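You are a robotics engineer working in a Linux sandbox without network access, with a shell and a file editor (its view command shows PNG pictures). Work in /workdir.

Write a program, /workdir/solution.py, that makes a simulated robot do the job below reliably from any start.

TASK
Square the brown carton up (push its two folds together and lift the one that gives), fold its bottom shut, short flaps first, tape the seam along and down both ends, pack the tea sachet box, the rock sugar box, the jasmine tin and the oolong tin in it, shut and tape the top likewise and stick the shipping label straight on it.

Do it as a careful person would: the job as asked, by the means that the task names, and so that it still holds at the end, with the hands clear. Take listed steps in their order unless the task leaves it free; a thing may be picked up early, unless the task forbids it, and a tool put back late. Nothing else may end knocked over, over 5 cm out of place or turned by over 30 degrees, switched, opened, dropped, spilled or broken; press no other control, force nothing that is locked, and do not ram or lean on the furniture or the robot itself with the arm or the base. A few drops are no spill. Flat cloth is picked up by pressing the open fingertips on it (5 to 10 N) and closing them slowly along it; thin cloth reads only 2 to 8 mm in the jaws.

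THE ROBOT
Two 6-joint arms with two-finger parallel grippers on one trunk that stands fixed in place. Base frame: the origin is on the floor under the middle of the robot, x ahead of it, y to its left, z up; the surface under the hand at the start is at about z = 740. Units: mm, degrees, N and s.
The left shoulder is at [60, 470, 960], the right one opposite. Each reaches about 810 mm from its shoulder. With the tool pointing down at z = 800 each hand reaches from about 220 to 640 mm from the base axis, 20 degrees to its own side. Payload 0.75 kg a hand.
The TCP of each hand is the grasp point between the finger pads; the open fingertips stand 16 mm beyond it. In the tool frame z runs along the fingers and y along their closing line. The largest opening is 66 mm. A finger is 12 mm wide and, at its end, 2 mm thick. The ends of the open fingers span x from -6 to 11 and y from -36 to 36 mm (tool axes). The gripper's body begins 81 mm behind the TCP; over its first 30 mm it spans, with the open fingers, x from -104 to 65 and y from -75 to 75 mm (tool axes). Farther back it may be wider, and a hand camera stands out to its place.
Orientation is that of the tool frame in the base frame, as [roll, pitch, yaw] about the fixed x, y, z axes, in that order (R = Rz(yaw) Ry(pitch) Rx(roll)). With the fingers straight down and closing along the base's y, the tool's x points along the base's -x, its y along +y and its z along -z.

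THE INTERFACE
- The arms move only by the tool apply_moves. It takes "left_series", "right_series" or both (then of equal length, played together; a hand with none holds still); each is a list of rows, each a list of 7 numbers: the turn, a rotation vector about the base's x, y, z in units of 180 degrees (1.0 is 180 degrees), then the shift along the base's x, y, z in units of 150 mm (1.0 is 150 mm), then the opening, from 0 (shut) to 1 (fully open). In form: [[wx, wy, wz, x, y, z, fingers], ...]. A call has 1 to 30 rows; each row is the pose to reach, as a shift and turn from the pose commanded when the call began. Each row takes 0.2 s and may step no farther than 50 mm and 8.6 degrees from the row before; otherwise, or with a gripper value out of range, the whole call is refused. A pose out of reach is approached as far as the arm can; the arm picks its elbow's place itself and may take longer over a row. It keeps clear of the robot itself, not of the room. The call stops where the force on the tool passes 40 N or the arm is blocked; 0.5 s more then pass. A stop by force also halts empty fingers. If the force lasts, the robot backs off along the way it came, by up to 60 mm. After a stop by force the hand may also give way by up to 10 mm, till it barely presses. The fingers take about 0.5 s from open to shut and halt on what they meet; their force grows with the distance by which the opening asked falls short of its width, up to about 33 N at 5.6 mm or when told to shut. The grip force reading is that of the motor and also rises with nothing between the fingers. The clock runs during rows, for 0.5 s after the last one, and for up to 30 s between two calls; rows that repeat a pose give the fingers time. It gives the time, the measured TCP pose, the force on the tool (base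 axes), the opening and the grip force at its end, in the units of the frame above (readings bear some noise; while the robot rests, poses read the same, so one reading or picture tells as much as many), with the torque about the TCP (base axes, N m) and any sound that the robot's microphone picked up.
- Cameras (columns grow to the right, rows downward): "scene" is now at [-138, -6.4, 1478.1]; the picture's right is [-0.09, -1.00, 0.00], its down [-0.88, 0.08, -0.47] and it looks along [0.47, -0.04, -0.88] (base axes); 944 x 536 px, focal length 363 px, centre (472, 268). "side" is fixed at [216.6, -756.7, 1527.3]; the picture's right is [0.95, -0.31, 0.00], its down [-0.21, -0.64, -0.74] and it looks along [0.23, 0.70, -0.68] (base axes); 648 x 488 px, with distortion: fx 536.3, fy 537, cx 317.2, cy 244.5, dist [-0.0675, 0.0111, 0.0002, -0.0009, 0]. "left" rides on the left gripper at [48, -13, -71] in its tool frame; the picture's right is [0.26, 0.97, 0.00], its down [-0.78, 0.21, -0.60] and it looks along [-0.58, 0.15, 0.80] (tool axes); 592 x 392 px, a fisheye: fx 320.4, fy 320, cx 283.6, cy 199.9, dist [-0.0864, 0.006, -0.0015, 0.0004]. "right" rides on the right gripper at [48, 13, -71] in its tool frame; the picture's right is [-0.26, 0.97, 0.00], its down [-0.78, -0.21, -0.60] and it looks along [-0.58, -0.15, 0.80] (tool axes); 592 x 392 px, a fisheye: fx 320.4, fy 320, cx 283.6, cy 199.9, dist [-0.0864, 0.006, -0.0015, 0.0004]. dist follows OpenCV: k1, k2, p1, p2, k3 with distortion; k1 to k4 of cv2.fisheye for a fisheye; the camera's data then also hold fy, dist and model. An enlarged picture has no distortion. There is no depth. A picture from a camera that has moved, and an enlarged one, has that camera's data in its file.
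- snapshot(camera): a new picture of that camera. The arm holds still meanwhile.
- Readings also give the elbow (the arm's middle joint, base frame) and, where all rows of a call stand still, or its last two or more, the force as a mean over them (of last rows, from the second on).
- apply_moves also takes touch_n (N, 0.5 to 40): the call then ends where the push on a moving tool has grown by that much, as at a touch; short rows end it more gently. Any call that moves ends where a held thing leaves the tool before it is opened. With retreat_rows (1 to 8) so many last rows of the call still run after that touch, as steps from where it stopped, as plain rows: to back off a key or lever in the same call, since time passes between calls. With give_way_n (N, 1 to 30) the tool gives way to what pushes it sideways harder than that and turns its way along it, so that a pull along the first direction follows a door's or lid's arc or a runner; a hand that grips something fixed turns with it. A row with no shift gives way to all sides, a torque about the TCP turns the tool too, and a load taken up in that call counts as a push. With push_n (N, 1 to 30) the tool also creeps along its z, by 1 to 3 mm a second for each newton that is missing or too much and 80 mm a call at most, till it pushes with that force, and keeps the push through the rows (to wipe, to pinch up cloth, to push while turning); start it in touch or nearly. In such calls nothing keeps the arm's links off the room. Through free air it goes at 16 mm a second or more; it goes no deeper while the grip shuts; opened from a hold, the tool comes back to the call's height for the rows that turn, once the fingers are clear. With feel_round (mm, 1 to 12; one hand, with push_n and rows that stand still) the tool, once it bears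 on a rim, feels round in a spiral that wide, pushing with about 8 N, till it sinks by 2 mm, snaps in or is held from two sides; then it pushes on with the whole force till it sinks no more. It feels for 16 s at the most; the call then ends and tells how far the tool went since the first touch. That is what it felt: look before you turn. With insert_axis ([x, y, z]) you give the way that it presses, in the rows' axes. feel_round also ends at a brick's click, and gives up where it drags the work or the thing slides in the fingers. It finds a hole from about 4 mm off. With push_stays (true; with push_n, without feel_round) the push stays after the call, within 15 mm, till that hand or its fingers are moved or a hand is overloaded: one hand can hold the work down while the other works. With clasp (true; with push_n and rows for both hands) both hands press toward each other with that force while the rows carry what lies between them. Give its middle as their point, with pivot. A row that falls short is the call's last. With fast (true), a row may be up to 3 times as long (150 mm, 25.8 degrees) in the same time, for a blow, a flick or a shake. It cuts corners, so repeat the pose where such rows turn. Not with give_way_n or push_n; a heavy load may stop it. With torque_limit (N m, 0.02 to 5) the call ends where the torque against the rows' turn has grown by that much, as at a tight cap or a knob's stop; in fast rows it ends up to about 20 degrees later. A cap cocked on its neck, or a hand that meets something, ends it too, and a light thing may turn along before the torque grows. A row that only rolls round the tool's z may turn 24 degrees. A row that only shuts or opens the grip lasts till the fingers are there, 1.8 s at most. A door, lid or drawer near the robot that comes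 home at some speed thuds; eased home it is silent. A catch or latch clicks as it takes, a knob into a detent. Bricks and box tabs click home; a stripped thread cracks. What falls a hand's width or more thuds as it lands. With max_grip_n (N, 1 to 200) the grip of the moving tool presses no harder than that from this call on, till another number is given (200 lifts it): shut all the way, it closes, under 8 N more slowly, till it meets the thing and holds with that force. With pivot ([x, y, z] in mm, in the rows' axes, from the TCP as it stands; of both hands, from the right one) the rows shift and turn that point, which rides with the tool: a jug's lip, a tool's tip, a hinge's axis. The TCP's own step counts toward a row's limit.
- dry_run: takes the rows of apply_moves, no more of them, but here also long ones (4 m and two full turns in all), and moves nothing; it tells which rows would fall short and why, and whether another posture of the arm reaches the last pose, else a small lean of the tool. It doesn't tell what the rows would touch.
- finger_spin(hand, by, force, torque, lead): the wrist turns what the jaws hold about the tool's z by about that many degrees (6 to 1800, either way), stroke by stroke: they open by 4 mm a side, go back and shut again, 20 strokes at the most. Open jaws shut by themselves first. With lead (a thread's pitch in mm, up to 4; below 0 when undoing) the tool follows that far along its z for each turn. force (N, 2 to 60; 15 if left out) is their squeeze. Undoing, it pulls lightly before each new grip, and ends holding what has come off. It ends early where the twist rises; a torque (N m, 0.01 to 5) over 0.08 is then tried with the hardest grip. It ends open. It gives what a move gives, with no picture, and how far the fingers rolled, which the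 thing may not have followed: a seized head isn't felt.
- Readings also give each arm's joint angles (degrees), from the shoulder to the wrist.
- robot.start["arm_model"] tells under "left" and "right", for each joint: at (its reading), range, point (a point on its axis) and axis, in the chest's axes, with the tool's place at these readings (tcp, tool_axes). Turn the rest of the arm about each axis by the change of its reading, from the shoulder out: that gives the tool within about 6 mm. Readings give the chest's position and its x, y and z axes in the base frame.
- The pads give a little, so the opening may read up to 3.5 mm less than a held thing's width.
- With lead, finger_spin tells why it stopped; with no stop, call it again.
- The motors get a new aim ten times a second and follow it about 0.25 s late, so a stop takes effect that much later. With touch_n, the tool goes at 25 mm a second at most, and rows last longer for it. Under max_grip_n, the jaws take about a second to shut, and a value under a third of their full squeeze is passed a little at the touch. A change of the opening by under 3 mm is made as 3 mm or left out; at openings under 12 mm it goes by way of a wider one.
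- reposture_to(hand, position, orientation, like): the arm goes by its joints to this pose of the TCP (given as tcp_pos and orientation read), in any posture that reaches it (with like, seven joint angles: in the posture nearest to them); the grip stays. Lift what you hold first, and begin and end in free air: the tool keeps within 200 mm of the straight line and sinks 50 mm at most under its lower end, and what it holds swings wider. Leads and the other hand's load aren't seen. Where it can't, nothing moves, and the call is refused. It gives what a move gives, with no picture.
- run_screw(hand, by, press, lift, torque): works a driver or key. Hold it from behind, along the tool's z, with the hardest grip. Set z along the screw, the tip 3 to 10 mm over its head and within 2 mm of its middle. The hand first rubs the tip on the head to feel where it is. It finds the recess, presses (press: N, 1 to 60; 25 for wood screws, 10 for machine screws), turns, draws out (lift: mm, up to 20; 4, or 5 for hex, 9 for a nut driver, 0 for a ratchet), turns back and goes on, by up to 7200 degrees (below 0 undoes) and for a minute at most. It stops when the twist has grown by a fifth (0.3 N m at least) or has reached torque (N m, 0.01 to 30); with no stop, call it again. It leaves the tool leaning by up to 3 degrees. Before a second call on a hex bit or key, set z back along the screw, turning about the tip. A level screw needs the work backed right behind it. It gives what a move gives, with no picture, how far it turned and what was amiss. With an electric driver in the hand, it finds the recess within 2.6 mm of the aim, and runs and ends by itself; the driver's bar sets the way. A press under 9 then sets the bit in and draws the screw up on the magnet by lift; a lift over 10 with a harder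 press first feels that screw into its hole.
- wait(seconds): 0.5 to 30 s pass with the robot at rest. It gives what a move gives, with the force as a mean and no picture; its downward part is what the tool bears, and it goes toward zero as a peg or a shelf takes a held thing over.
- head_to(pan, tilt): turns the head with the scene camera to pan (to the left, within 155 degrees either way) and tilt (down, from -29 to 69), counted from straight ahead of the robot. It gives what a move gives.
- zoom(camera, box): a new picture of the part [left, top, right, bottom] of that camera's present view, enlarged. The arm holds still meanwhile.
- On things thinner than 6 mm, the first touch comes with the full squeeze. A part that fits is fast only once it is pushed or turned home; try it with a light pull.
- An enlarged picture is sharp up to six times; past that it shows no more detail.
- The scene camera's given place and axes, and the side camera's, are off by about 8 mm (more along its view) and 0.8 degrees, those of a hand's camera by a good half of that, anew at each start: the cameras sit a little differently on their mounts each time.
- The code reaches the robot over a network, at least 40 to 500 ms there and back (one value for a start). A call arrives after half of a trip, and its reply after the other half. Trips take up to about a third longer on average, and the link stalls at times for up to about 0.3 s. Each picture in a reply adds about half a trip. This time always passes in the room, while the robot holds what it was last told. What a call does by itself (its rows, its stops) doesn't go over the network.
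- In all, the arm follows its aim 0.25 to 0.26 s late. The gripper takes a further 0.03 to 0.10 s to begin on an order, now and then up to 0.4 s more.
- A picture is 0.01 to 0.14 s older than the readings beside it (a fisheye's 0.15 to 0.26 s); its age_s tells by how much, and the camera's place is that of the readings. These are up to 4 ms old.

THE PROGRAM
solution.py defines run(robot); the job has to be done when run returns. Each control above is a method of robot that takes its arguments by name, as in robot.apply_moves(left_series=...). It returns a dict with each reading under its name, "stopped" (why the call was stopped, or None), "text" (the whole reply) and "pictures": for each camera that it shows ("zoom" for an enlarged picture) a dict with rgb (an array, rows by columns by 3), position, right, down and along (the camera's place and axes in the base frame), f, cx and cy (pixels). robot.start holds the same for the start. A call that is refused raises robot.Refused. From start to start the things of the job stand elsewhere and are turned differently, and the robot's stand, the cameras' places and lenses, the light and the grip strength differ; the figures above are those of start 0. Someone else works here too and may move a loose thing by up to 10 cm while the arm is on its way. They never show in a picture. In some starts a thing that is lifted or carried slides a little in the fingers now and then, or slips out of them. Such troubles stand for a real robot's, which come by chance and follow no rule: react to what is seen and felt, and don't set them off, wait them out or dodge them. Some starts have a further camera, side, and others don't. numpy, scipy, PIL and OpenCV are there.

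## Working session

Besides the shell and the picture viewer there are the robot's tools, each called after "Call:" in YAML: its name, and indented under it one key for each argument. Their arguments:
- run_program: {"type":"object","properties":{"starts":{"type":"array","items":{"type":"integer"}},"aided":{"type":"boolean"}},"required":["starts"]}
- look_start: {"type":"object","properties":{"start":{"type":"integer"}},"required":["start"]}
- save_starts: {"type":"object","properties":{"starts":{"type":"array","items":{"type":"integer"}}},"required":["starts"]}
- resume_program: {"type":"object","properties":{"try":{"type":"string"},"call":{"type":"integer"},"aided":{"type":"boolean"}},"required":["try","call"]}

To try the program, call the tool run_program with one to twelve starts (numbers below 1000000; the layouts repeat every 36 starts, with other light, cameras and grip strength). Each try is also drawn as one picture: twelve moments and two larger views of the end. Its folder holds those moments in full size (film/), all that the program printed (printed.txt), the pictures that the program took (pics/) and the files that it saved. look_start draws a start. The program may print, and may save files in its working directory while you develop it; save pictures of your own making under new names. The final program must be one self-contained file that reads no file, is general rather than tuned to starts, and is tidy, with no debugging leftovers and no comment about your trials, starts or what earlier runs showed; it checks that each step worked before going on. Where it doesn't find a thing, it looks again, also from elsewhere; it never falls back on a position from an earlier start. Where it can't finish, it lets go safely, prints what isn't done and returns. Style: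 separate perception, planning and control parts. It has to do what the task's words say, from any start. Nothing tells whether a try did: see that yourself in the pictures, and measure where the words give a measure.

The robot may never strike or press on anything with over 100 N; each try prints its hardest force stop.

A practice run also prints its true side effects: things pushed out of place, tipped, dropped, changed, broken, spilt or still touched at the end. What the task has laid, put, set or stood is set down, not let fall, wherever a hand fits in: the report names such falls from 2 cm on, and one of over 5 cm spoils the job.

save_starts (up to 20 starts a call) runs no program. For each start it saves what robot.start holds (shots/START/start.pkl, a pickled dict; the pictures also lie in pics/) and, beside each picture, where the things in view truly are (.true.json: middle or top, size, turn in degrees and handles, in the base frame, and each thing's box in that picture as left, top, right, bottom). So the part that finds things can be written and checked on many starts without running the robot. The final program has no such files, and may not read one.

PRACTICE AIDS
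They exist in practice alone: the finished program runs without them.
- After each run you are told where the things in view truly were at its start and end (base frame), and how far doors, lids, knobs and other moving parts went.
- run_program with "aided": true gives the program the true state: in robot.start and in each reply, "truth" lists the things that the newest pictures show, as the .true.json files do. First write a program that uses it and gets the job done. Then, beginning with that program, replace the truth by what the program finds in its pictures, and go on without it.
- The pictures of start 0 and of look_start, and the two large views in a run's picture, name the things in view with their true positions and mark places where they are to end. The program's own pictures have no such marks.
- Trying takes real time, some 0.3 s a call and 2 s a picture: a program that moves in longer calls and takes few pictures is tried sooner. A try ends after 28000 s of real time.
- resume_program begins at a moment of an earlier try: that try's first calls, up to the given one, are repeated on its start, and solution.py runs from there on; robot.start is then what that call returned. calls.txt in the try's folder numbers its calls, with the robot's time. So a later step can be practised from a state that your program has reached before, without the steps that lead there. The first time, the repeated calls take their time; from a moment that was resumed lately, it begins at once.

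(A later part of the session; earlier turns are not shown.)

Call:
run_program:
  starts: [1000,1001,1002,1003,1004,1005,1006,1007,1008,1009,1010,1011]
  aided: false

```text
start 1000: the program did not end by itself; ended at 1094 s after 377 calls; force stops 0; side effects: none; picture: runs/113_start1000/film.png
truly, at the start (base frame, mm): brown carton middle [435.0, -55.0, 742.0], turned -80.0 degrees; tea sachet box middle [630.0, 288.0, 761.0], turned -78.0 degrees; brown carton inside top [391.0, -63.0, 818.0], turned -80.0 degrees; rock sugar box middle [338.0, 300.0, 758.0], turned -33.0 degrees; jasmine tin middle [474.0, 121.0, 761.0], turned 71.0 degrees; oolong tin middle [505.0, 265.0, 761.0], turned -102.0 degrees; shipping label middle [683.0, -345.0, 815.0], turned -112.0 degrees; brown carton left bottom flap middle [345.0, -35.0, 748.0], turned to 0.0 degrees (shut 90.0, open 0.0); brown carton front bottom flap middle [348.0, -70.0, 742.0], turned to 0.0 degrees (shut 90.0, open 0.0); brown carton back bottom flap middle [374.0, -218.0, 751.0], turned to 0.0 degrees (shut 90.0, open 0.0); brown carton left top flap middle [512.0, -5.0, 748.0], turned to 0.0 degrees (shut 90.0, open 0.0); brown carton left wall middle [429.0, -20.0, 748.0], turned to 2.0 degrees (shut 90.0, open 0.0); brown carton right bottom flap middle [384.0, -252.0, 744.0], turned to -0.0 degrees (shut 90.0, open 0.0); brown carton back wall middle [461.0, -202.0, 751.0], turned to 178.0 degrees (shut 90.0, open 0.0); brown carton front top flap middle [522.0, -39.0, 742.0], turned to 0.0 degrees (shut 90.0, open 0.0); brown carton right wall middle [468.0, -237.0, 744.0], turned to 2.0 degrees (shut 90.0, open 0.0)
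truly, at the end (base frame, mm): brown carton middle [435.0, -55.0, 742.0], turned -80.0 degrees; tea sachet box middle [630.0, 288.0, 761.0], turned -78.0 degrees; brown carton inside top [391.0, -63.0, 818.0], turned -80.0 degrees; rock sugar box middle [338.0, 300.0, 758.0], turned -33.0 degrees; jasmine tin middle [474.0, 121.0, 761.0], turned 71.0 degrees; oolong tin middle [505.0, 265.0, 761.0], turned -102.0 degrees; shipping label middle [683.0, -345.0, 815.0], turned -112.0 degrees; brown carton back bottom flap middle [374.0, -218.0, 751.0], turned to 0.0 degrees (shut 90.0, open 0.0); brown carton right bottom flap middle [384.0, -252.0, 744.0], turned to -0.0 degrees (shut 90.0, open 0.0); brown carton back wall middle [461.0, -202.0, 751.0], turned to 178.0 degrees (shut 90.0, open 0.0); brown carton right wall middle [468.0, -237.0, 744.0], turned to 2.0 degrees (shut 90.0, open 0.0); brown carton back top flap middle [549.0, -187.0, 751.0], turned to 0.0 degrees (shut 90.0, open 0.0); brown carton right top flap middle [551.0, -222.0, 744.0], turned to -0.0 degrees (shut 90.0, open 0.0); brown carton front bottom flap middle [348.0, -70.0, 742.0], turned to 0.0 degrees (shut 90.0, open 0.0); brown carton left bottom flap middle [345.0, -35.0, 748.0], turned to 0.0 degrees (shut 90.0, open 0.0); brown carton left wall middle [429.0, -20.0, 748.0], turned to 2.0 degrees (shut 90.0, open 0.0)
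truly, parts that move: brown carton left bottom flap turns from 90 (shut) to 0 (open) degrees: 0 at the start, 0 to 0 on the way, 0 at the end; brown carton front bottom flap turns from 90 (shut) to 0 (open) degrees: 0 at the start, 0 to 0 on the way, 0 at the end; brown carton back bottom flap turns from 90 (shut) to 0 (open) degrees: 0 at the start, 0 to 0 on the way, 0 at the end; brown carton left top flap turns from 90 (shut) to 0 (open) degrees: 0 at the start, 0 to 0 on the way, 0 at the end; brown carton left wall turns from 90 (shut) to 0 (open) degrees: 2 at the start, 2 to 2 on the way, 2 at the end; brown carton right bottom flap turns from 90 (shut) to 0 (open) degrees: -0 at the start, -0 to -0 on the way, -0 at the end; brown carton back wall turns from 90 (shut) to 0 (open) degrees: 178 at the start, 178 to 178 on the way, 178 at the end; brown carton front top flap turns from 90 (shut) to 0 (open) degrees: 0 at the start, 0 to 0 on the way, 0 at the end

start 1001: the program ran to its end; ended at 2475 s after 631 calls; force stops 0; side effects: none; picture: runs/113_start1001/film.png
truly, at the start (base frame, mm): brown carton middle [444.0, -129.0, 742.0], turned -96.0 degrees; tea sachet box middle [389.0, 87.0, 761.0], turned -146.0 degrees; brown carton inside top [399.0, -125.0, 818.0], turned -96.0 degrees; rock sugar box middle [553.0, 164.0, 758.0], turned 23.0 degrees; jasmine tin middle [444.0, 252.0, 761.0], turned 171.0 degrees; oolong tin middle [328.0, 307.0, 761.0], turned 132.0 degrees; shipping label middle [711.0, -436.0, 815.0], turned -80.0 degrees; brown carton left bottom flap middle [363.0, -86.0, 748.0], turned to 0.0 degrees (shut 90.0, open 0.0); brown carton front bottom flap middle [355.0, -120.0, 742.0],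 turned to 0.0 degrees (shut 90.0, open 0.0); brown carton back bottom flap middle [340.0, -269.0, 751.0], turned to 0.0 degrees (shut 90.0, open 0.0); brown carton left wall middle [447.0, -94.0, 748.0], turned to 2.0 degrees (shut 90.0, open 0.0); brown carton back wall middle [428.0, -278.0, 751.0], turned to 178.0 degrees (shut 90.0, open 0.0); brown carton left top flap middle [532.0, -103.0, 748.0], turned to 0.0 degrees (shut 90.0, open 0.0); brown carton front top flap middle [532.0, -138.0, 742.0], turned to 0.0 degrees (shut 90.0, open 0.0); brown carton back top flap middle [517.0, -287.0, 751.0], turned to 0.0 degrees (shut 90.0, open 0.0)
truly, at the end (base frame, mm): brown carton middle [444.0, -129.0, 742.0], turned -96.0 degrees; tea sachet box middle [389.0, 87.0, 761.0], turned -146.0 degrees; brown carton inside top [399.0, -125.0, 818.0], turned -96.0 degrees; rock sugar box middle [553.0, 164.0, 758.0], turned 23.0 degrees; jasmine tin middle [444.0, 252.0, 761.0], turned 171.0 degrees; oolong tin middle [328.0, 307.0, 761.0], turned 132.0 degrees; shipping label middle [711.0, -436.0, 815.0], turned -80.0 degrees; brown carton right bottom flap middle [340.0, -305.0, 744.0], turned to -0.0 degrees (shut 90.0, open 0.0); red tape gun middle [481.0, -548.0, 769.0], turned 26.0 degrees; brown carton back bottom flap middle [340.0, -269.0, 751.0], turned to 0.0 degrees (shut 90.0, open 0.0); brown carton back wall middle [428.0, -278.0, 751.0], turned to 178.0 degrees (shut 90.0, open 0.0); brown carton back top flap middle [517.0, -287.0, 751.0], turned to 0.0 degrees (shut 90.0, open 0.0)
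truly, parts that move: brown carton left bottom flap turns from 90 (shut) to 0 (open) degrees: 0 at the start, 0 to 0 on the way, 0 at the end; brown carton front bottom flap turns from 90 (shut) to 0 (open) degrees: 0 at the start, 0 to 0 on the way, 0 at the end; brown carton back bottom flap turns from 90 (shut) to 0 (open) degrees: 0 at the start, 0 to 0 on the way, 0 at the end; brown carton left wall turns from 90 (shut) to 0 (open) degrees: 2 at the start, 2 to 2 on the way, 2 at the end; brown carton back wall turns from 90 (shut) to 0 (open) degrees: 178 at the start, 178 to 178 on the way, 178 at the end; brown carton left top flap turns from 90 (shut) to 0 (open) degrees: 0 at the start, 0 to 0 on the way, 0 at the end; brown carton front top flap turns from 90 (shut) to 0 (open) degrees: 0 at the start, 0 to 0 on the way, 0 at the end; brown carton back top flap turns from 90 (shut) to 0 (open) degrees: 0 at the start, 0 to 0 on the way, 0 at the end
Stopped, as the tape gun is not to be found. Not done: look the table over; clear the goods out of the way; square the carton up; stand it bottom up; fold its bottom shut; tape the bottom; turn the carton upright; open its top wide; pack the goods; shut the top; tape the top; stick the label on; take the hands away

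start 1002: the program ran to its end; ended at 2677 s after 635 calls; force stops 0; side effects: none; picture: runs/113_start1002/film.png
truly, at the start (base frame, mm): brown carton middle [332.0, -75.0, 742.0], turned -111.0 degrees; tea sachet box middle [243.0, 352.0, 761.0], turned 1.0 degrees; brown carton inside top [291.0, -60.0, 818.0], turned -111.0 degrees; rock sugar box middle [390.0, 357.0, 758.0], turned 131.0 degrees; jasmine tin middle [380.0, 185.0, 761.0], turned -141.0 degrees; oolong tin middle [282.0, 141.0, 761.0], turned 137.0 degrees; shipping label middle [484.0, -384.0, 815.0], turned -73.0 degrees; brown carton left wall middle [345.0, -42.0, 748.0], turned to 2.0 degrees (shut 90.0, open 0.0); brown carton left top flap middle [424.0, -72.0, 748.0], turned to 0.0 degrees (shut 90.0, open 0.0); brown carton front top flap middle [415.0, -107.0, 742.0], turned to 0.0 degrees (shut 90.0, open 0.0); brown carton back wall middle [280.0, -216.0, 751.0], turned to 178.0 degrees (shut 90.0, open 0.0); brown carton left bottom flap middle [265.0, -13.0, 748.0], turned to 0.0 degrees (shut 90.0, open 0.0); brown carton front bottom flap middle [249.0, -44.0, 742.0], turned to 0.0 degrees (shut 90.0, open 0.0); brown carton back top flap middle [363.0, -247.0, 751.0], turned to 0.0 degrees (shut 90.0, open 0.0); brown carton back bottom flap middle [196.0, -184.0, 751.0], turned to 0.0 degrees (shut 90.0, open 0.0); brown carton right wall middle [267.0, -249.0, 744.0], turned to 2.0 degrees (shut 90.0, open 0.0)
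truly, at the end (base frame, mm): brown carton middle [332.0, -75.0, 742.0], turned -111.0 degrees; tea sachet box middle [243.0, 352.0, 761.0], turned 1.0 degrees; brown carton inside top [291.0, -60.0, 818.0], turned -111.0 degrees; rock sugar box middle [390.0, 357.0, 758.0], turned 131.0 degrees; jasmine tin middle [380.0, 185.0, 761.0], turned -141.0 degrees; oolong tin middle [282.0, 141.0, 761.0], turned 137.0 degrees; shipping label middle [484.0, -384.0, 815.0], turned -73.0 degrees; red tape gun middle [474.0, -561.0, 769.0], turned 3.0 degrees; label feeder middle [509.0, -376.0, 777.0], turned -73.0 degrees; brown carton right top flap middle [347.0, -278.0, 744.0], turned to -0.0 degrees (shut 90.0, open 0.0); brown carton back top flap middle [363.0, -247.0, 751.0], turned to 0.0 degrees (shut 90.0, open 0.0); brown carton right wall middle [267.0, -249.0, 744.0], turned to 2.0 degrees (shut 90.0, open 0.0); brown carton back wall middle [280.0, -216.0, 751.0], turned to 178.0 degrees (shut 90.0, open 0.0); brown carton right bottom flap middle [188.0, -219.0, 744.0], turned to -0.0 degrees (shut 90.0, open 0.0); brown carton back bottom flap middle [196.0, -184.0, 751.0], turned to 0.0 degrees (shut 90.0, open 0.0)
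truly, parts that move: brown carton left wall turns from 90 (shut) to 0 (open) degrees: 2 at the start, 2 to 2 on the way, 2 at the end; brown carton left top flap turns from 90 (shut) to 0 (open) degrees: 0 at the start, 0 to 0 on the way, 0 at the end; brown carton front top flap turns from 90 (shut) to 0 (open) degrees: 0 at the start, 0 to 0 on the way, 0 at the end; brown carton back wall turns from 90 (shut) to 0 (open) degrees: 178 at the start, 178 to 178 on the way, 178 at the end; brown carton left bottom flap turns from 90 (shut) to 0 (open) degrees: 0 at the start, 0 to 0 on the way, 0 at the end; brown carton front bottom flap turns from 90 (shut) to 0 (open) degrees: 0 at the start, 0 to 0 on the way, 0 at the end; brown carton back top flap turns from 90 (shut) to 0 (open) degrees: 0 at the start, 0 to 0 on the way, 0 at the end; brown carton back bottom flap turns from 90 (shut) to 0 (open) degrees: 0 at the start, 0 to 0 on the way, 0 at the end
Stopped, as the tape gun is not to be found. Not done: look the table over; clear the goods out of the way; square the carton up; stand it bottom up; fold its bottom shut; tape the bottom; turn the carton upright; open its top wide; pack the goods; shut the top; tape the top; stick the label on; take the hands away

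start 1003: the program ran to its end; ended at 2535 s after 630 calls; force stops 0; side effects: none; picture: runs/113_start1003/film.png
truly, at the start (base frame, mm): brown carton middle [386.0, -51.0, 742.0], turned -97.0 degrees; tea sachet box middle [402.0, 186.0, 761.0], turned 145.0 degrees; brown carton inside top [342.0, -46.0, 818.0], turned -97.0 degrees; rock sugar box middle [474.0, 331.0, 758.0], turned 97.0 degrees; jasmine tin middle [388.0, 337.0, 761.0], turned 116.0 degrees; oolong tin middle [539.0, 159.0, 761.0], turned 124.0 degrees; shipping label middle [653.0, -323.0, 815.0], turned -103.0 degrees; brown carton front bottom flap middle [298.0, -40.0, 742.0], turned to 0.0 degrees (shut 90.0, open 0.0); brown carton left bottom flap middle [306.0, -6.0, 748.0], turned to 0.0 degrees (shut 90.0, open 0.0); brown carton back bottom flap middle [280.0, -189.0, 751.0], turned to 0.0 degrees (shut 90.0, open 0.0); brown carton left wall middle [390.0, -16.0, 748.0], turned to 2.0 degrees (shut 90.0, open 0.0); brown carton back wall middle [368.0, -200.0, 751.0], turned to 178.0 degrees (shut 90.0, open 0.0); brown carton right bottom flap middle [279.0, -224.0, 744.0], turned to -0.0 degrees (shut 90.0, open 0.0); brown carton right wall middle [364.0, -235.0, 744.0], turned to 2.0 degrees (shut 90.0, open 0.0); brown carton left top flap middle [475.0, -26.0, 748.0], turned to 0.0 degrees (shut 90.0, open 0.0); brown carton front top flap middle [474.0, -62.0, 742.0], turned to 0.0 degrees (shut 90.0, open 0.0)
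truly, at the end (base frame, mm): brown carton middle [386.0, -51.0, 742.0], turned -97.0 degrees; tea sachet box middle [402.0, 186.0, 761.0], turned 145.0 degrees; brown carton inside top [342.0, -46.0, 818.0], turned -97.0 degrees; rock sugar box middle [474.0, 331.0, 758.0], turned 97.0 degrees; jasmine tin middle [388.0, 337.0, 761.0], turned 116.0 degrees; oolong tin middle [539.0, 159.0, 761.0], turned 124.0 degrees; shipping label middle [653.0, -323.0, 815.0], turned -103.0 degrees; red tape gun middle [429.0, -392.0, 769.0], turned -9.0 degrees; brown carton right wall middle [364.0, -235.0, 744.0], turned to 2.0 degrees (shut 90.0, open 0.0); brown carton right bottom flap middle [279.0, -224.0, 744.0], turned to -0.0 degrees (shut 90.0, open 0.0); brown carton back wall middle [368.0, -200.0, 751.0], turned to 178.0 degrees (shut 90.0, open 0.0); brown carton back bottom flap middle [280.0, -189.0, 751.0], turned to 0.0 degrees (shut 90.0, open 0.0); brown carton right top flap middle [448.0, -245.0, 744.0], turned to -0.0 degrees (shut 90.0, open 0.0); brown carton back top flap middle [456.0, -211.0, 751.0], turned to 0.0 degrees (shut 90.0, open 0.0)
truly, parts that move: brown carton front bottom flap turns from 90 (shut) to 0 (open) degrees: 0 at the start, 0 to 0 on the way, 0 at the end; brown carton left bottom flap turns from 90 (shut) to 0 (open) degrees: 0 at the start, 0 to 0 on the way, 0 at the end; brown carton back bottom flap turns from 90 (shut) to 0 (open) degrees: 0 at the start, 0 to 0 on the way, 0 at the end; brown carton left wall turns from 90 (shut) to 0 (open) degrees: 2 at the start, 2 to 2 on the way, 2 at the end; brown carton back wall turns from 90 (shut) to 0 (open) degrees: 178 at the start, 178 to 178 on the way, 178 at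 the end; brown carton right bottom flap turns from 90 (shut) to 0 (open) degrees: -0 at the start, -0 to -0 on the way, -0 at the end; brown carton right wall turns from 90 (shut) to 0 (open) degrees: 2 at the start, 2 to 2 on the way, 2 at the end; brown carton left top flap turns from 90 (shut) to 0 (open) degrees: 0 at the start, 0 to 0 on the way, 0 at the end
Stopped, as the tape gun is not to be found. Not done: look the table over; clear the goods out of the way; square the carton up; stand it bottom up; fold its bottom shut; tape the bottom; turn the carton upright; open its top wide; pack the goods; shut the top; tape the top; stick the label on; take the hands away

start 1004: the simulator could not run this start; take another

start 1005: the program ran to its end; ended at 2337 s after 630 calls; force stops 0; side effects: none; picture: runs/113_start1005/film.png
truly, at the start (base frame, mm): brown carton middle [423.0, -108.0, 742.0], turned -100.0 degrees; tea sachet box middle [456.0, 146.0, 761.0], turned -81.0 degrees; brown carton inside top [379.0, -100.0, 818.0], turned -100.0 degrees; rock sugar box middle [537.0, 282.0, 758.0], turned -84.0 degrees; jasmine tin middle [437.0, 267.0, 761.0], turned -180.0 degrees; oolong tin middle [362.0, 145.0, 761.0], turned -46.0 degrees; shipping label middle [667.0, -468.0, 815.0], turned -99.0 degrees; brown carton back wall middle [397.0, -256.0, 751.0], turned to 178.0 degrees (shut 90.0, open 0.0); brown carton back bottom flap middle [310.0, -241.0, 751.0], turned to 0.0 degrees (shut 90.0, open 0.0); brown carton front bottom flap middle [335.0, -93.0, 742.0], turned to 0.0 degrees (shut 90.0, open 0.0); brown carton back top flap middle [485.0, -271.0, 751.0], turned to 0.0 degrees (shut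 90.0, open 0.0); brown carton left wall middle [429.0, -74.0, 748.0], turned to 2.0 degrees (shut 90.0, open 0.0); brown carton left bottom flap middle [345.0, -59.0, 748.0], turned to 0.0 degrees (shut 90.0, open 0.0); brown carton front top flap middle [510.0, -123.0, 742.0], turned to 0.0 degrees (shut 90.0, open 0.0); brown carton left top flap middle [513.0, -88.0, 748.0], turned to 0.0 degrees (shut 90.0, open 0.0); red tape gun middle [459.0, -538.0, 769.0], turned 9.0 degrees
truly, at the end (base frame, mm): brown carton middle [423.0, -108.0, 742.0], turned -100.0 degrees; tea sachet box middle [456.0, 146.0, 761.0], turned -81.0 degrees; brown carton inside top [379.0, -100.0, 818.0], turned -100.0 degrees; rock sugar box middle [537.0, 282.0, 758.0], turned -84.0 degrees; jasmine tin middle [437.0, 267.0, 761.0], turned -180.0 degrees; oolong tin middle [362.0, 145.0, 761.0], turned -46.0 degrees; shipping label middle [667.0, -468.0, 815.0], turned -99.0 degrees; red tape gun middle [459.0, -538.0, 769.0], turned 9.0 degrees; brown carton right bottom flap middle [307.0, -276.0, 744.0], turned to -0.0 degrees (shut 90.0, open 0.0); brown carton right wall middle [391.0, -291.0, 744.0], turned to 2.0 degrees (shut 90.0, open 0.0); brown carton back bottom flap middle [310.0, -241.0, 751.0], turned to 0.0 degrees (shut 90.0, open 0.0); brown carton back wall middle [397.0, -256.0, 751.0], turned to 178.0 degrees (shut 90.0, open 0.0); brown carton back top flap middle [485.0, -271.0, 751.0], turned to 0.0 degrees (shut 90.0, open 0.0)
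truly, parts that move: brown carton back wall turns from 90 (shut) to 0 (open) degrees: 178 at the start, 178 to 178 on the way, 178 at the end; brown carton back bottom flap turns from 90 (shut) to 0 (open) degrees: 0 at the start, 0 to 0 on the way, 0 at the end; brown carton front bottom flap turns from 90 (shut) to 0 (open) degrees: 0 at the start, 0 to 0 on the way, 0 at the end; brown carton back top flap turns from 90 (shut) to 0 (open) degrees: 0 at the start, 0 to 0 on the way, 0 at the end; brown carton left wall turns from 90 (shut) to 0 (open) degrees: 2 at the start, 2 to 2 on the way, 2 at the end; brown carton left bottom flap turns from 90 (shut) to 0 (open) degrees: 0 at the start, 0 to 0 on the way, 0 at the end; brown carton front top flap turns from 90 (shut) to 0 (open) degrees: 0 at the start, 0 to 0 on the way, 0 at the end; brown carton left top flap turns from 90 (shut) to 0 (open) degrees: 0 at the start, 0 to 0 on the way, 0 at the end
Stopped, as the tape gun is not to be found. Not done: look the table over; clear the goods out of the way; square the carton up; stand it bottom up; fold its bottom shut; tape the bottom; turn the carton upright; open its top wide; pack the goods; shut the top; tape the top; stick the label on; take the hands away

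start 1006: the program ran to its end; ended at 2322 s after 635 calls; force stops 0; side effects: none; picture: runs/113_start1006/film.png
truly, at the start (base frame, mm): brown carton middle [437.0, -92.0, 742.0], turned -65.0 degrees; tea sachet box middle [598.0, 114.0, 761.0], turned 116.0 degrees; brown carton inside top [397.0, -111.0, 818.0], turned -65.0 degrees; rock sugar box middle [542.0, 265.0, 758.0], turned 83.0 degrees; jasmine tin middle [363.0, 166.0, 761.0], turned -115.0 degrees; oolong tin middle [478.0, 107.0, 761.0], turned 171.0 degrees; shipping label middle [597.0, -367.0, 815.0], turned -115.0 degrees; brown carton left bottom flap middle [346.0, -96.0, 748.0], turned to 0.0 degrees (shut 90.0, open 0.0); brown carton front bottom flap middle [357.0, -129.0, 742.0], turned to 0.0 degrees (shut 90.0, open 0.0); brown carton left wall middle [423.0, -60.0, 748.0], turned to 2.0 degrees (shut 90.0, open 0.0); brown carton back bottom flap middle [420.0, -265.0, 751.0], turned to 0.0 degrees (shut 90.0, open 0.0); brown carton back wall middle [501.0, -228.0, 751.0], turned to 178.0 degrees (shut 90.0, open 0.0); brown carton left top flap middle [500.0, -24.0, 748.0], turned to 0.0 degrees (shut 90.0, open 0.0); brown carton front top flap middle [518.0, -54.0, 742.0], turned to 0.0 degrees (shut 90.0, open 0.0); brown carton back top flap middle [581.0, -190.0, 751.0], turned to 0.0 degrees (shut 90.0, open 0.0)
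truly, at the end (base frame, mm): brown carton middle [437.0, -92.0, 742.0], turned -65.0 degrees; tea sachet box middle [598.0, 114.0, 761.0], turned 116.0 degrees; brown carton inside top [397.0, -111.0, 818.0], turned -65.0 degrees; rock sugar box middle [542.0, 265.0, 758.0], turned 83.0 degrees; jasmine tin middle [363.0, 166.0, 761.0], turned -115.0 degrees; oolong tin middle [478.0, 107.0, 761.0], turned 171.0 degrees; shipping label middle [597.0, -367.0, 815.0], turned -115.0 degrees; red tape gun middle [508.0, -546.0, 769.0], turned -5.0 degrees; brown carton back bottom flap middle [420.0, -265.0, 751.0], turned to 0.0 degrees (shut 90.0, open 0.0); label feeder middle [621.0, -377.0, 777.0], turned -115.0 degrees
truly, parts that move: brown carton left bottom flap turns from 90 (shut) to 0 (open) degrees: 0 at the start, 0 to 0 on the way, 0 at the end; brown carton front bottom flap turns from 90 (shut) to 0 (open) degrees: 0 at the start, 0 to 0 on the way, 0 at the end; brown carton left wall turns from 90 (shut) to 0 (open) degrees: 2 at the start, 2 to 2 on the way, 2 at the end; brown carton back bottom flap turns from 90 (shut) to 0 (open) degrees: 0 at the start, 0 to 0 on the way, 0 at the end; brown carton back wall turns from 90 (shut) to 0 (open) degrees: 178 at the start, 178 to 178 on the way, 178 at the end; brown carton left top flap turns from 90 (shut) to 0 (open) degrees: 0 at the start, 0 to 0 on the way, 0 at the end; brown carton front top flap turns from 90 (shut) to 0 (open) degrees: 0 at the start, 0 to 0 on the way, 0 at the end; brown carton back top flap turns from 90 (shut) to 0 (open) degrees: 0 at the start, 0 to 0 on the way, 0 at the end
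Stopped, as the tape gun is not to be found. Not done: look the table over; clear the goods out of the way; square the carton up; stand it bottom up; fold its bottom shut; tape the bottom; turn the carton upright; open its top wide; pack the goods; shut the top; tape the top; stick the label on; take the hands away

start 1007: the program ran to its end; ended at 2817 s after 632 calls; force stops 0; side effects: none; picture: runs/113_start1007/film.png
truly, at the start (base frame, mm): brown carton middle [336.0, 74.0, 742.0], turned -109.0 degrees; tea sachet box middle [529.0, 123.0, 761.0], turned -59.0 degrees; brown carton inside top [293.0, 88.0, 818.0], turned -109.0 degrees; rock sugar box middle [515.0, 329.0, 758.0], turned -100.0 degrees; jasmine tin middle [296.0, 281.0, 761.0], turned -36.0 degrees; oolong tin middle [374.0, 459.0, 761.0], turned 113.0 degrees; shipping label middle [555.0, -220.0, 815.0], turned -105.0 degrees; brown carton back top flap middle [372.0, -97.0, 751.0], turned to 0.0 degrees (shut 90.0, open 0.0); brown carton back wall middle [288.0, -68.0, 751.0], turned to 178.0 degrees (shut 90.0, open 0.0); brown carton front top flap middle [420.0, 45.0, 742.0], turned to 0.0 degrees (shut 90.0, open 0.0); brown carton left top flap middle [427.0, 80.0, 748.0], turned to 0.0 degrees (shut 90.0, open 0.0); brown carton left wall middle [347.0, 107.0, 748.0], turned to 2.0 degrees (shut 90.0, open 0.0); brown carton back bottom flap middle [204.0, -40.0, 751.0], turned to 0.0 degrees (shut 90.0, open 0.0); brown carton front bottom flap middle [251.0, 102.0, 742.0], turned to 0.0 degrees (shut 90.0, open 0.0); brown carton left bottom flap middle [266.0, 134.0, 748.0], turned to 0.0 degrees (shut 90.0, open 0.0); label feeder middle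 [580.0, -227.0, 777.0], turned -105.0 degrees
truly, at the end (base frame, mm): brown carton middle [336.0, 74.0, 742.0], turned -109.0 degrees; tea sachet box middle [529.0, 123.0, 761.0], turned -59.0 degrees; brown carton inside top [293.0, 88.0, 818.0], turned -109.0 degrees; rock sugar box middle [515.0, 329.0, 758.0], turned -100.0 degrees; jasmine tin middle [296.0, 281.0, 761.0], turned -36.0 degrees; oolong tin middle [374.0, 459.0, 761.0], turned 113.0 degrees; shipping label middle [555.0, -220.0, 815.0], turned -105.0 degrees; red tape gun middle [416.0, -413.0, 769.0], turned -4.0 degrees
truly, parts that move: brown carton back top flap turns from 90 (shut) to 0 (open) degrees: 0 at the start, 0 to 0 on the way, 0 at the end; brown carton back wall turns from 90 (shut) to 0 (open) degrees: 178 at the start, 178 to 178 on the way, 178 at the end; brown carton front top flap turns from 90 (shut) to 0 (open) degrees: 0 at the start, 0 to 0 on the way, 0 at the end; brown carton left top flap turns from 90 (shut) to 0 (open) degrees: 0 at the start, 0 to 0 on the way, 0 at the end; brown carton left wall turns from 90 (shut) to 0 (open) degrees: 2 at the start, 2 to 2 on the way, 2 at the end; brown carton back bottom flap turns from 90 (shut) to 0 (open) degrees: 0 at the start, 0 to 0 on the way, 0 at the end; brown carton front bottom flap turns from 90 (shut) to 0 (open) degrees: 0 at the start, 0 to 0 on the way, 0 at the end; brown carton left bottom flap turns from 90 (shut) to 0 (open) degrees: 0 at the start, 0 to 0 on the way, 0 at the end
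Stopped, as the tape gun is not to be found. Not done: look the table over; clear the goods out of the way; square the carton up; stand it bottom up; fold its bottom shut; tape the bottom; turn the carton upright; open its top wide; pack the goods; shut the top; tape the top; stick the label on; take the hands away

start 1008: the program ran to its end; ended at 2596 s after 637 calls; force stops 0; side effects: none; picture: runs/113_start1008/film.png
truly, at the start (base frame, mm): tea sachet box middle [507.0, 210.0, 761.0], turned 70.0 degrees; brown carton inside top [412.0, -104.0, 818.0], turned -92.0 degrees; rock sugar box middle [637.0, 204.0, 758.0], turned 159.0 degrees; jasmine tin middle [385.0, 105.0, 761.0], turned -63.0 degrees; oolong tin middle [354.0, 281.0, 761.0], turned 170.0 degrees; shipping label middle [585.0, -450.0, 815.0], turned -90.0 degrees; brown carton back bottom flap middle [363.0, -252.0, 751.0], turned to 0.0 degrees (shut 90.0, open 0.0); brown carton front bottom flap middle [368.0, -103.0, 742.0], turned to 0.0 degrees (shut 90.0, open 0.0); brown carton left bottom flap middle [373.0, -68.0, 748.0], turned to 0.0 degrees (shut 90.0, open 0.0); brown carton back wall middle [452.0, -255.0, 751.0], turned to 178.0 degrees (shut 90.0, open 0.0); brown carton right bottom flap middle [366.0, -288.0, 744.0], turned to -0.0 degrees (shut 90.0, open 0.0); brown carton left wall middle [458.0, -70.0, 748.0], turned to 2.0 degrees (shut 90.0, open 0.0); brown carton right wall middle [451.0, -290.0, 744.0], turned to 2.0 degrees (shut 90.0, open 0.0); brown carton back top flap middle [541.0, -258.0, 751.0], turned to 0.0 degrees (shut 90.0, open 0.0); brown carton front top flap middle [546.0, -108.0, 742.0], turned to 0.0 degrees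 (shut 90.0, open 0.0); brown carton left top flap middle [543.0, -73.0, 748.0], turned to 0.0 degrees (shut 90.0, open 0.0)
truly, at the end (base frame, mm): brown carton middle [457.0, -105.0, 742.0], turned -92.0 degrees; tea sachet box middle [507.0, 210.0, 761.0], turned 70.0 degrees; brown carton inside top [412.0, -104.0, 818.0], turned -92.0 degrees; rock sugar box middle [637.0, 204.0, 758.0], turned 159.0 degrees; jasmine tin middle [385.0, 105.0, 761.0], turned -63.0 degrees; oolong tin middle [354.0, 281.0, 761.0], turned 170.0 degrees; shipping label middle [585.0, -450.0, 815.0], turned -90.0 degrees; red tape gun middle [464.0, -591.0, 769.0], turned 10.0 degrees; brown carton right bottom flap middle [366.0, -288.0, 744.0], turned to -0.0 degrees (shut 90.0, open 0.0); brown carton back bottom flap middle [363.0, -252.0, 751.0], turned to 0.0 degrees (shut 90.0, open 0.0); brown carton right wall middle [451.0, -290.0, 744.0], turned to 2.0 degrees (shut 90.0, open 0.0); brown carton back wall middle [452.0, -255.0, 751.0], turned to 178.0 degrees (shut 90.0, open 0.0); label feeder middle [611.0, -450.0, 777.0], turned -90.0 degrees; brown carton right top flap middle [536.0, -293.0, 744.0], turned to -0.0 degrees (shut 90.0, open 0.0)
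truly, parts that move: brown carton back bottom flap turns from 90 (shut) to 0 (open) degrees: 0 at the start, 0 to 0 on the way, 0 at the end; brown carton front bottom flap turns from 90 (shut) to 0 (open) degrees: 0 at the start, 0 to 0 on the way, 0 at the end; brown carton left bottom flap turns from 90 (shut) to 0 (open) degrees: 0 at the start, 0 to 0 on the way, 0 at the end; brown carton back wall turns from 90 (shut) to 0 (open) degrees: 178 at the start, 178 to 178 on the way, 178 at the end; brown carton right bottom flap turns from 90 (shut) to 0 (open) degrees: -0 at the start, -0 to -0 on the way, -0 at the end; brown carton left wall turns from 90 (shut) to 0 (open) degrees: 2 at the start, 2 to 2 on the way, 2 at the end; brown carton right wall turns from 90 (shut) to 0 (open) degrees: 2 at the start, 2 to 2 on the way, 2 at the end; brown carton back top flap turns from 90 (shut) to 0 (open) degrees: 0 at the start, 0 to 0 on the way, 0 at the end
Stopped, as the tape gun is not to be found. Not done: look the table over; clear the goods out of the way; square the carton up; stand it bottom up; fold its bottom shut; tape the bottom; turn the carton upright; open its top wide; pack the goods; shut the top; tape the top; stick the label on; take the hands away

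start 1009: the program ran to its end; ended at 2507 s after 636 calls; force stops 0; side effects: none; picture: runs/113_start1009/film.png
truly, at the start (base frame, mm): brown carton middle [495.0, -35.0, 742.0], turned -99.0 degrees; tea sachet box middle [382.0, 298.0, 761.0], turned -78.0 degrees; brown carton inside top [451.0, -28.0, 818.0], turned -99.0 degrees; rock sugar box middle [451.0, 140.0, 758.0], turned 25.0 degrees; jasmine tin middle [330.0, 136.0, 761.0], turned -40.0 degrees; oolong tin middle [567.0, 283.0, 761.0], turned -58.0 degrees; shipping label middle [607.0, -365.0, 815.0], turned -92.0 degrees; brown carton back bottom flap middle [384.0, -170.0, 751.0], turned to 0.0 degrees (shut 90.0, open 0.0); brown carton right bottom flap middle [382.0, -205.0, 744.0], turned to -0.0 degrees (shut 90.0, open 0.0); brown carton back wall middle [472.0, -184.0, 751.0], turned to 178.0 degrees (shut 90.0, open 0.0); brown carton front bottom flap middle [408.0, -22.0, 742.0], turned to 0.0 degrees (shut 90.0, open 0.0); brown carton left bottom flap middle [417.0, 13.0, 748.0], turned to 0.0 degrees (shut 90.0, open 0.0); brown carton back top flap middle [560.0, -197.0, 751.0], turned to 0.0 degrees (shut 90.0, open 0.0); brown carton left wall middle [501.0, -1.0, 748.0], turned to 2.0 degrees (shut 90.0, open 0.0); brown carton front top flap middle [583.0, -49.0, 742.0], turned to 0.0 degrees (shut 90.0, open 0.0); brown carton left top flap middle [585.0, -14.0, 748.0], turned to 0.0 degrees (shut 90.0, open 0.0)
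truly, at the end (base frame, mm): brown carton middle [495.0, -35.0, 742.0], turned -99.0 degrees; tea sachet box middle [382.0, 298.0, 761.0], turned -78.0 degrees; brown carton inside top [451.0, -28.0, 818.0], turned -99.0 degrees; rock sugar box middle [451.0, 140.0, 758.0], turned 25.0 degrees; jasmine tin middle [330.0, 136.0, 761.0], turned -40.0 degrees; oolong tin middle [567.0, 283.0, 761.0], turned -58.0 degrees; shipping label middle [607.0, -365.0, 815.0], turned -92.0 degrees; brown carton right bottom flap middle [382.0, -205.0, 744.0], turned to -0.0 degrees (shut 90.0, open 0.0); red tape gun middle [582.0, -534.0, 769.0], turned 7.0 degrees; brown carton right wall middle [466.0, -218.0, 744.0], turned to 2.0 degrees (shut 90.0, open 0.0); brown carton back bottom flap middle [384.0, -170.0, 751.0], turned to 0.0 degrees (shut 90.0, open 0.0)
truly, parts that move: brown carton back bottom flap turns from 90 (shut) to 0 (open) degrees: 0 at the start, 0 to 0 on the way, 0 at the end; brown carton right bottom flap turns from 90 (shut) to 0 (open) degrees: -0 at the start, -0 to -0 on the way, -0 at the end; brown carton back wall turns from 90 (shut) to 0 (open) degrees: 178 at the start, 178 to 178 on the way, 178 at the end; brown carton front bottom flap turns from 90 (shut) to 0 (open) degrees: 0 at the start, 0 to 0 on the way, 0 at the end; brown carton left bottom flap turns from 90 (shut) to 0 (open) degrees: 0 at the start, 0 to 0 on the way, 0 at the end; brown carton back top flap turns from 90 (shut) to 0 (open) degrees: 0 at the start, 0 to 0 on the way, 0 at the end; brown carton left wall turns from 90 (shut) to 0 (open) degrees: 2 at the start, 2 to 2 on the way, 2 at the end; brown carton front top flap turns from 90 (shut) to 0 (open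) degrees: 0 at the start, 0 to 0 on the way, 0 at the end
Stopped, as the tape gun is not to be found. Not done: look the table over; clear the goods out of the way; square the carton up; stand it bottom up; fold its bottom shut; tape the bottom; turn the carton upright; open its top wide; pack the goods; shut the top; tape the top; stick the label on; take the hands away

start 1010: the program ran to its end; ended at 2786 s after 627 calls; force stops 0; side effects: none; picture: runs/113_start1010/film.png
truly, at the start (base frame, mm): brown carton middle [279.0, -59.0, 742.0], turned -69.0 degrees; tea sachet box middle [480.0, 49.0, 761.0], turned -122.0 degrees; brown carton inside top [237.0, -75.0, 818.0], turned -69.0 degrees; rock sugar box middle [542.0, -88.0, 758.0], turned 2.0 degrees; jasmine tin middle [501.0, 194.0, 761.0], turned 99.0 degrees; oolong tin middle [365.0, 197.0, 761.0], turned 12.0 degrees; shipping label middle [482.0, -483.0, 815.0], turned -97.0 degrees; brown carton back top flap middle [416.0, -167.0, 751.0], turned to 0.0 degrees (shut 90.0, open 0.0); brown carton back wall middle [333.0, -199.0, 751.0], turned to 178.0 degrees (shut 90.0, open 0.0); brown carton right top flap middle [424.0, -202.0, 744.0], turned to -0.0 degrees (shut 90.0, open 0.0); brown carton right wall middle [345.0, -232.0, 744.0], turned to 2.0 degrees (shut 90.0, open 0.0); brown carton back bottom flap middle [250.0, -231.0, 751.0], turned to 0.0 degrees (shut 90.0, open 0.0); brown carton right bottom flap middle [266.0, -262.0, 744.0], turned to -0.0 degrees (shut 90.0, open 0.0); brown carton front top flap middle [362.0, -27.0, 742.0], turned to 0.0 degrees (shut 90.0, open 0.0); brown carton left top flap middle [346.0, 4.0, 748.0], turned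 to 0.0 degrees (shut 90.0, open 0.0); brown carton left wall middle [267.0, -26.0, 748.0], turned to 2.0 degrees (shut 90.0, open 0.0)
truly, at the end (base frame, mm): brown carton middle [279.0, -59.0, 742.0], turned -69.0 degrees; tea sachet box middle [480.0, 49.0, 761.0], turned -122.0 degrees; brown carton inside top [237.0, -75.0, 818.0], turned -69.0 degrees; rock sugar box middle [542.0, -88.0, 758.0], turned 2.0 degrees; jasmine tin middle [501.0, 194.0, 761.0], turned 99.0 degrees; oolong tin middle [365.0, 197.0, 761.0], turned 12.0 degrees; shipping label middle [482.0, -483.0, 815.0], turned -97.0 degrees; label feeder middle [508.0, -487.0, 777.0], turned -97.0 degrees; red tape gun middle [343.0, -683.0, 769.0], turned 2.0 degrees; brown carton right bottom flap middle [266.0, -262.0, 744.0], turned to -0.0 degrees (shut 90.0, open 0.0); brown carton back bottom flap middle [250.0, -231.0, 751.0], turned to 0.0 degrees (shut 90.0, open 0.0); brown carton right wall middle [345.0, -232.0, 744.0], turned to 2.0 degrees (shut 90.0, open 0.0); brown carton back wall middle [333.0, -199.0, 751.0], turned to 178.0 degrees (shut 90.0, open 0.0); brown carton right top flap middle [424.0, -202.0, 744.0], turned to -0.0 degrees (shut 90.0, open 0.0)
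truly, parts that move: brown carton back top flap turns from 90 (shut) to 0 (open) degrees: 0 at the start, 0 to 0 on the way, 0 at the end; brown carton back wall turns from 90 (shut) to 0 (open) degrees: 178 at the start, 178 to 178 on the way, 178 at the end; brown carton right top flap turns from 90 (shut) to 0 (open) degrees: -0 at the start, -0 to -0 on the way, -0 at the end; brown carton right wall turns from 90 (shut) to 0 (open) degrees: 2 at the start, 2 to 2 on the way, 2 at the end; brown carton back bottom flap turns from 90 (shut) to 0 (open) degrees: 0 at the start, 0 to 0 on the way, 0 at the end; brown carton right bottom flap turns from 90 (shut) to 0 (open) degrees: -0 at the start, -0 to -0 on the way, -0 at the end; brown carton front top flap turns from 90 (shut) to 0 (open) degrees: 0 at the start, 0 to 0 on the way, 0 at the end; brown carton left top flap turns from 90 (shut) to 0 (open) degrees: 0 at the start, 0 to 0 on the way, 0 at the end
Stopped, as the tape gun is not to be found. Not done: look the table over; clear the goods out of the way; square the carton up; stand it bottom up; fold its bottom shut; tape the bottom; turn the carton upright; open its top wide; pack the goods; shut the top; tape the top; stick the label on; take the hands away

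start 1011: the simulator could not run this start; take another
```

```bash
cd /workdir && grep -n "class World" -A95 src/e_seek.py | sed -n 1,110p; grep -n "table things" src/*.py; cat tmp/t21.py | head -40; cat tmp/wk.py | head -40; cat runs/113_start1000/printed.txt | tail -5; tail -3 runs/113_start1000/calls.txt
```

```text
212:class World(dict):
213-    """Where the things that lie about were last seen, by their names."""
214-
215-    def __init__(self, things, table=None):
216-        super().__init__(things)
217-        self.table = table
218-
219-    def parts(self, name):
220-        if name == CARTON:
221-            return self[name].blocks()
222-        return placed(self[name], {GUN: GUN_PARTS, FEEDER: FEEDER_PARTS}[name]) if name in (GUN, FEEDER) else [self[name]]
223-
224-    def blocks(self, *without):
225-        """What stands in the way; the flat carton counts as part of the table."""
226-        return STAND + [part for name in self if name not in without and not is_flat(self[name]) for part in self.parts(name)]
227-
228-    def corners(self, name):
229-        return np.vstack([part.corners() for part in self.parts(name)])
230-
231-    def inland(self, point):
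232-        """How far a point lies from the table's edges."""
233-        return cv2.pointPolygonTest(self.table, (float(point[0]), float(point[1])), True)
234-
235-    def footing(self, carton):
236-        """How much farther from the table's edge the carton is than it has to be, to neither tip nor hang on it."""
237-        walls = [crease for crease, _ in carton.creases()[2:]] if isinstance(carton, Box) and carton.rim == ON_FLAPS else []
238-        return min([self.inland(carton) - 68, *[self.inland(wall) - 12 for wall in walls]])
239-
240-    def in_box(self, point):
241-        box = self.get(CARTON)
242-        return isinstance(box, Box) and (np.abs(box.local(point)[:2]) < vec(LONG, SHORT) / 2).all()
243-
244-    def floor(self, point):
245-        """The height of what a thing at this point would rest on."""
246-        carton = self.get(CARTON)
247-        if is_flat(carton) and (np.abs(carton.pose().inverse().at(*point)) < vec(185, np.inf, 125)).all():
248-            return TABLE + 2 * BOARD
249-        return FLOOR if self.in_box(point) else TABLE
250-
251-    def spots(self, name, pictures, paint, height, least):
252-        """A few places on the table that show this paint and aren't taken by the gun; those at its edge come last."""
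253-        taken = self.parts(GUN) if GUN in self and name != GUN else []
254-        found = []
255-        for spot in (spot for picture in pictures for spot in picture.patches(paint, TABLE + height, least)):
256-            if (spot[0] > 100 and self.inland(vec(max(spot[0], 300), spot[1])) > -20
257-                    and all(part.distance(spot) > 25 for part in taken)
258-                    and all(np.linalg.norm(spot - other) > 30 for other in found)):
259-                found.append(spot)
260-        return sorted(found, key=lambda spot: self.inland(spot) < 30)[:4]
261-
262-    def seek(self, name, pictures, loose):
263-        """The thing as the pictures show it, or None; loose is how uncertain the carton's folds are."""
264-        guess, screens = self.get(name), self.blocks(name)
265-        if name in GOODS:
266-            spots = self.spots(name, pictures, GOODS[name].paint, 25, 400)
267-            return find_good(GOODS[name], pictures, spots, self.floor, screens, guess)
268-        if name == GUN:
269-            spots = self.spots(name, pictures, 'orange', 40, 2500)
270-            return find_pose(GUN_PARTS, TABLE + GUN_HEIGHT, pictures, guess, spots, screens)
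271-        if name == FEEDER:
272-            return find_pose(FEEDER_PARTS, TABLE, pictures, guess, self.spots(name, pictures, 'dark', 50, 3000), screens)
273-        height = self.corners(name)[:, 2].mean() - TABLE if guess else BOARD
274-        spots = self.spots(name, pictures[-1:], 'card', height, 12000)[:1]
275-        return (find_box if isinstance(guess, Box) else find_tube)(pictures, guess, spots, screens, loose)
src/h_crew.py:11:UNSEEN = {'table things': block((150, -700, 700), (800, 700, 830)), LEAFLET: block((520, -400, 700), (900, 400, 1010))}
src/h_crew.py:79:        unseen = self.world.pop('table things')
src/h_crew.py:81:        self.world['table things'] = unseen
src/h_crew.py:84:        del self.world['table things']
exec(open('tmp/wk.py').read())
def pic(J,run,name,q0=None):
    d=json.load(open('runs/%s/pics/%s.json'%(run,name))); d['rgb']=cv2.imread('runs/%s/pics/%s.png'%(run,name))[...,::-1]
    v=View(d); hand=name.split('_')[1]
    if hand=='zoom': return J.sight.picture(Shot(v,None,None))
    A=np.column_stack([(-0.26,0.97,0),(-0.78,-0.21,-0.6),(-0.58,-0.15,0.8)]); u,_,w=np.linalg.svd(A); R=v.axes@(u@w).T; p=v.position-R@vec(48,13,-71)
    q=rate(Way(hand,[Goal(p,R,30)]*2),[])[1]
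    return J.sight.picture(Shot(v,hand,q))
J=ck(112,133,83)[0]; W=J.world
P=[pic(J,'112_start133','%d_zoom'%n) for n in (184,185,186)]
g=W[TEA]; print(iv(g.p),g.R.round(1),g.half,W.floor(g.p), W[CARTON])
kind=GOODS[TEA]
sp=W.spots(TEA,P,kind.paint,25,400); print(sp,[W.floor(s) for s in sp])
for rank,att in enumerate(attitudes(kind)):
    shape=lambda v:[resting(kind,att,*v)]
    f=best_fit(shape,[(*sp[0][:2],y,W.floor(sp[0])) for y in range(0,180,30)],(*FREE,1),P,20,W.blocks(TEA)); print(rank,f.values,f.share,f.length,merit(f))
shape=lambda v:[resting(kind,np.eye(3),*v)]
for among in (P,*[[p] for p in P]):
    f=best_fit(shape,[(*g.p[:2],heading(g.R[:,0]),TABLE)],(*FREE,1),among,20,W.blocks(TEA)); print('guess',f.values,f.share,f.length)
J=ck(112,130,957)[0]; W=J.world
P=[pic(J,'112_start130',n) for n in ('1092_right','1093_zoom')]
print(iv(W[FEEDER].p),heading(W[FEEDER].R[:,0])); r=W.seek(FEEDER,P,0.1); print(r and (iv(r.p),heading(r.R[:,0])),fitq())
exec(open('/workdir/tmp/ck.py').read())
exec(open('/workdir/tmp/w.py').read().split("\n",2)[2])
375 1087.4 s wait
376 1087.6 s snapshot
377 1094.4 s apply_moves
```

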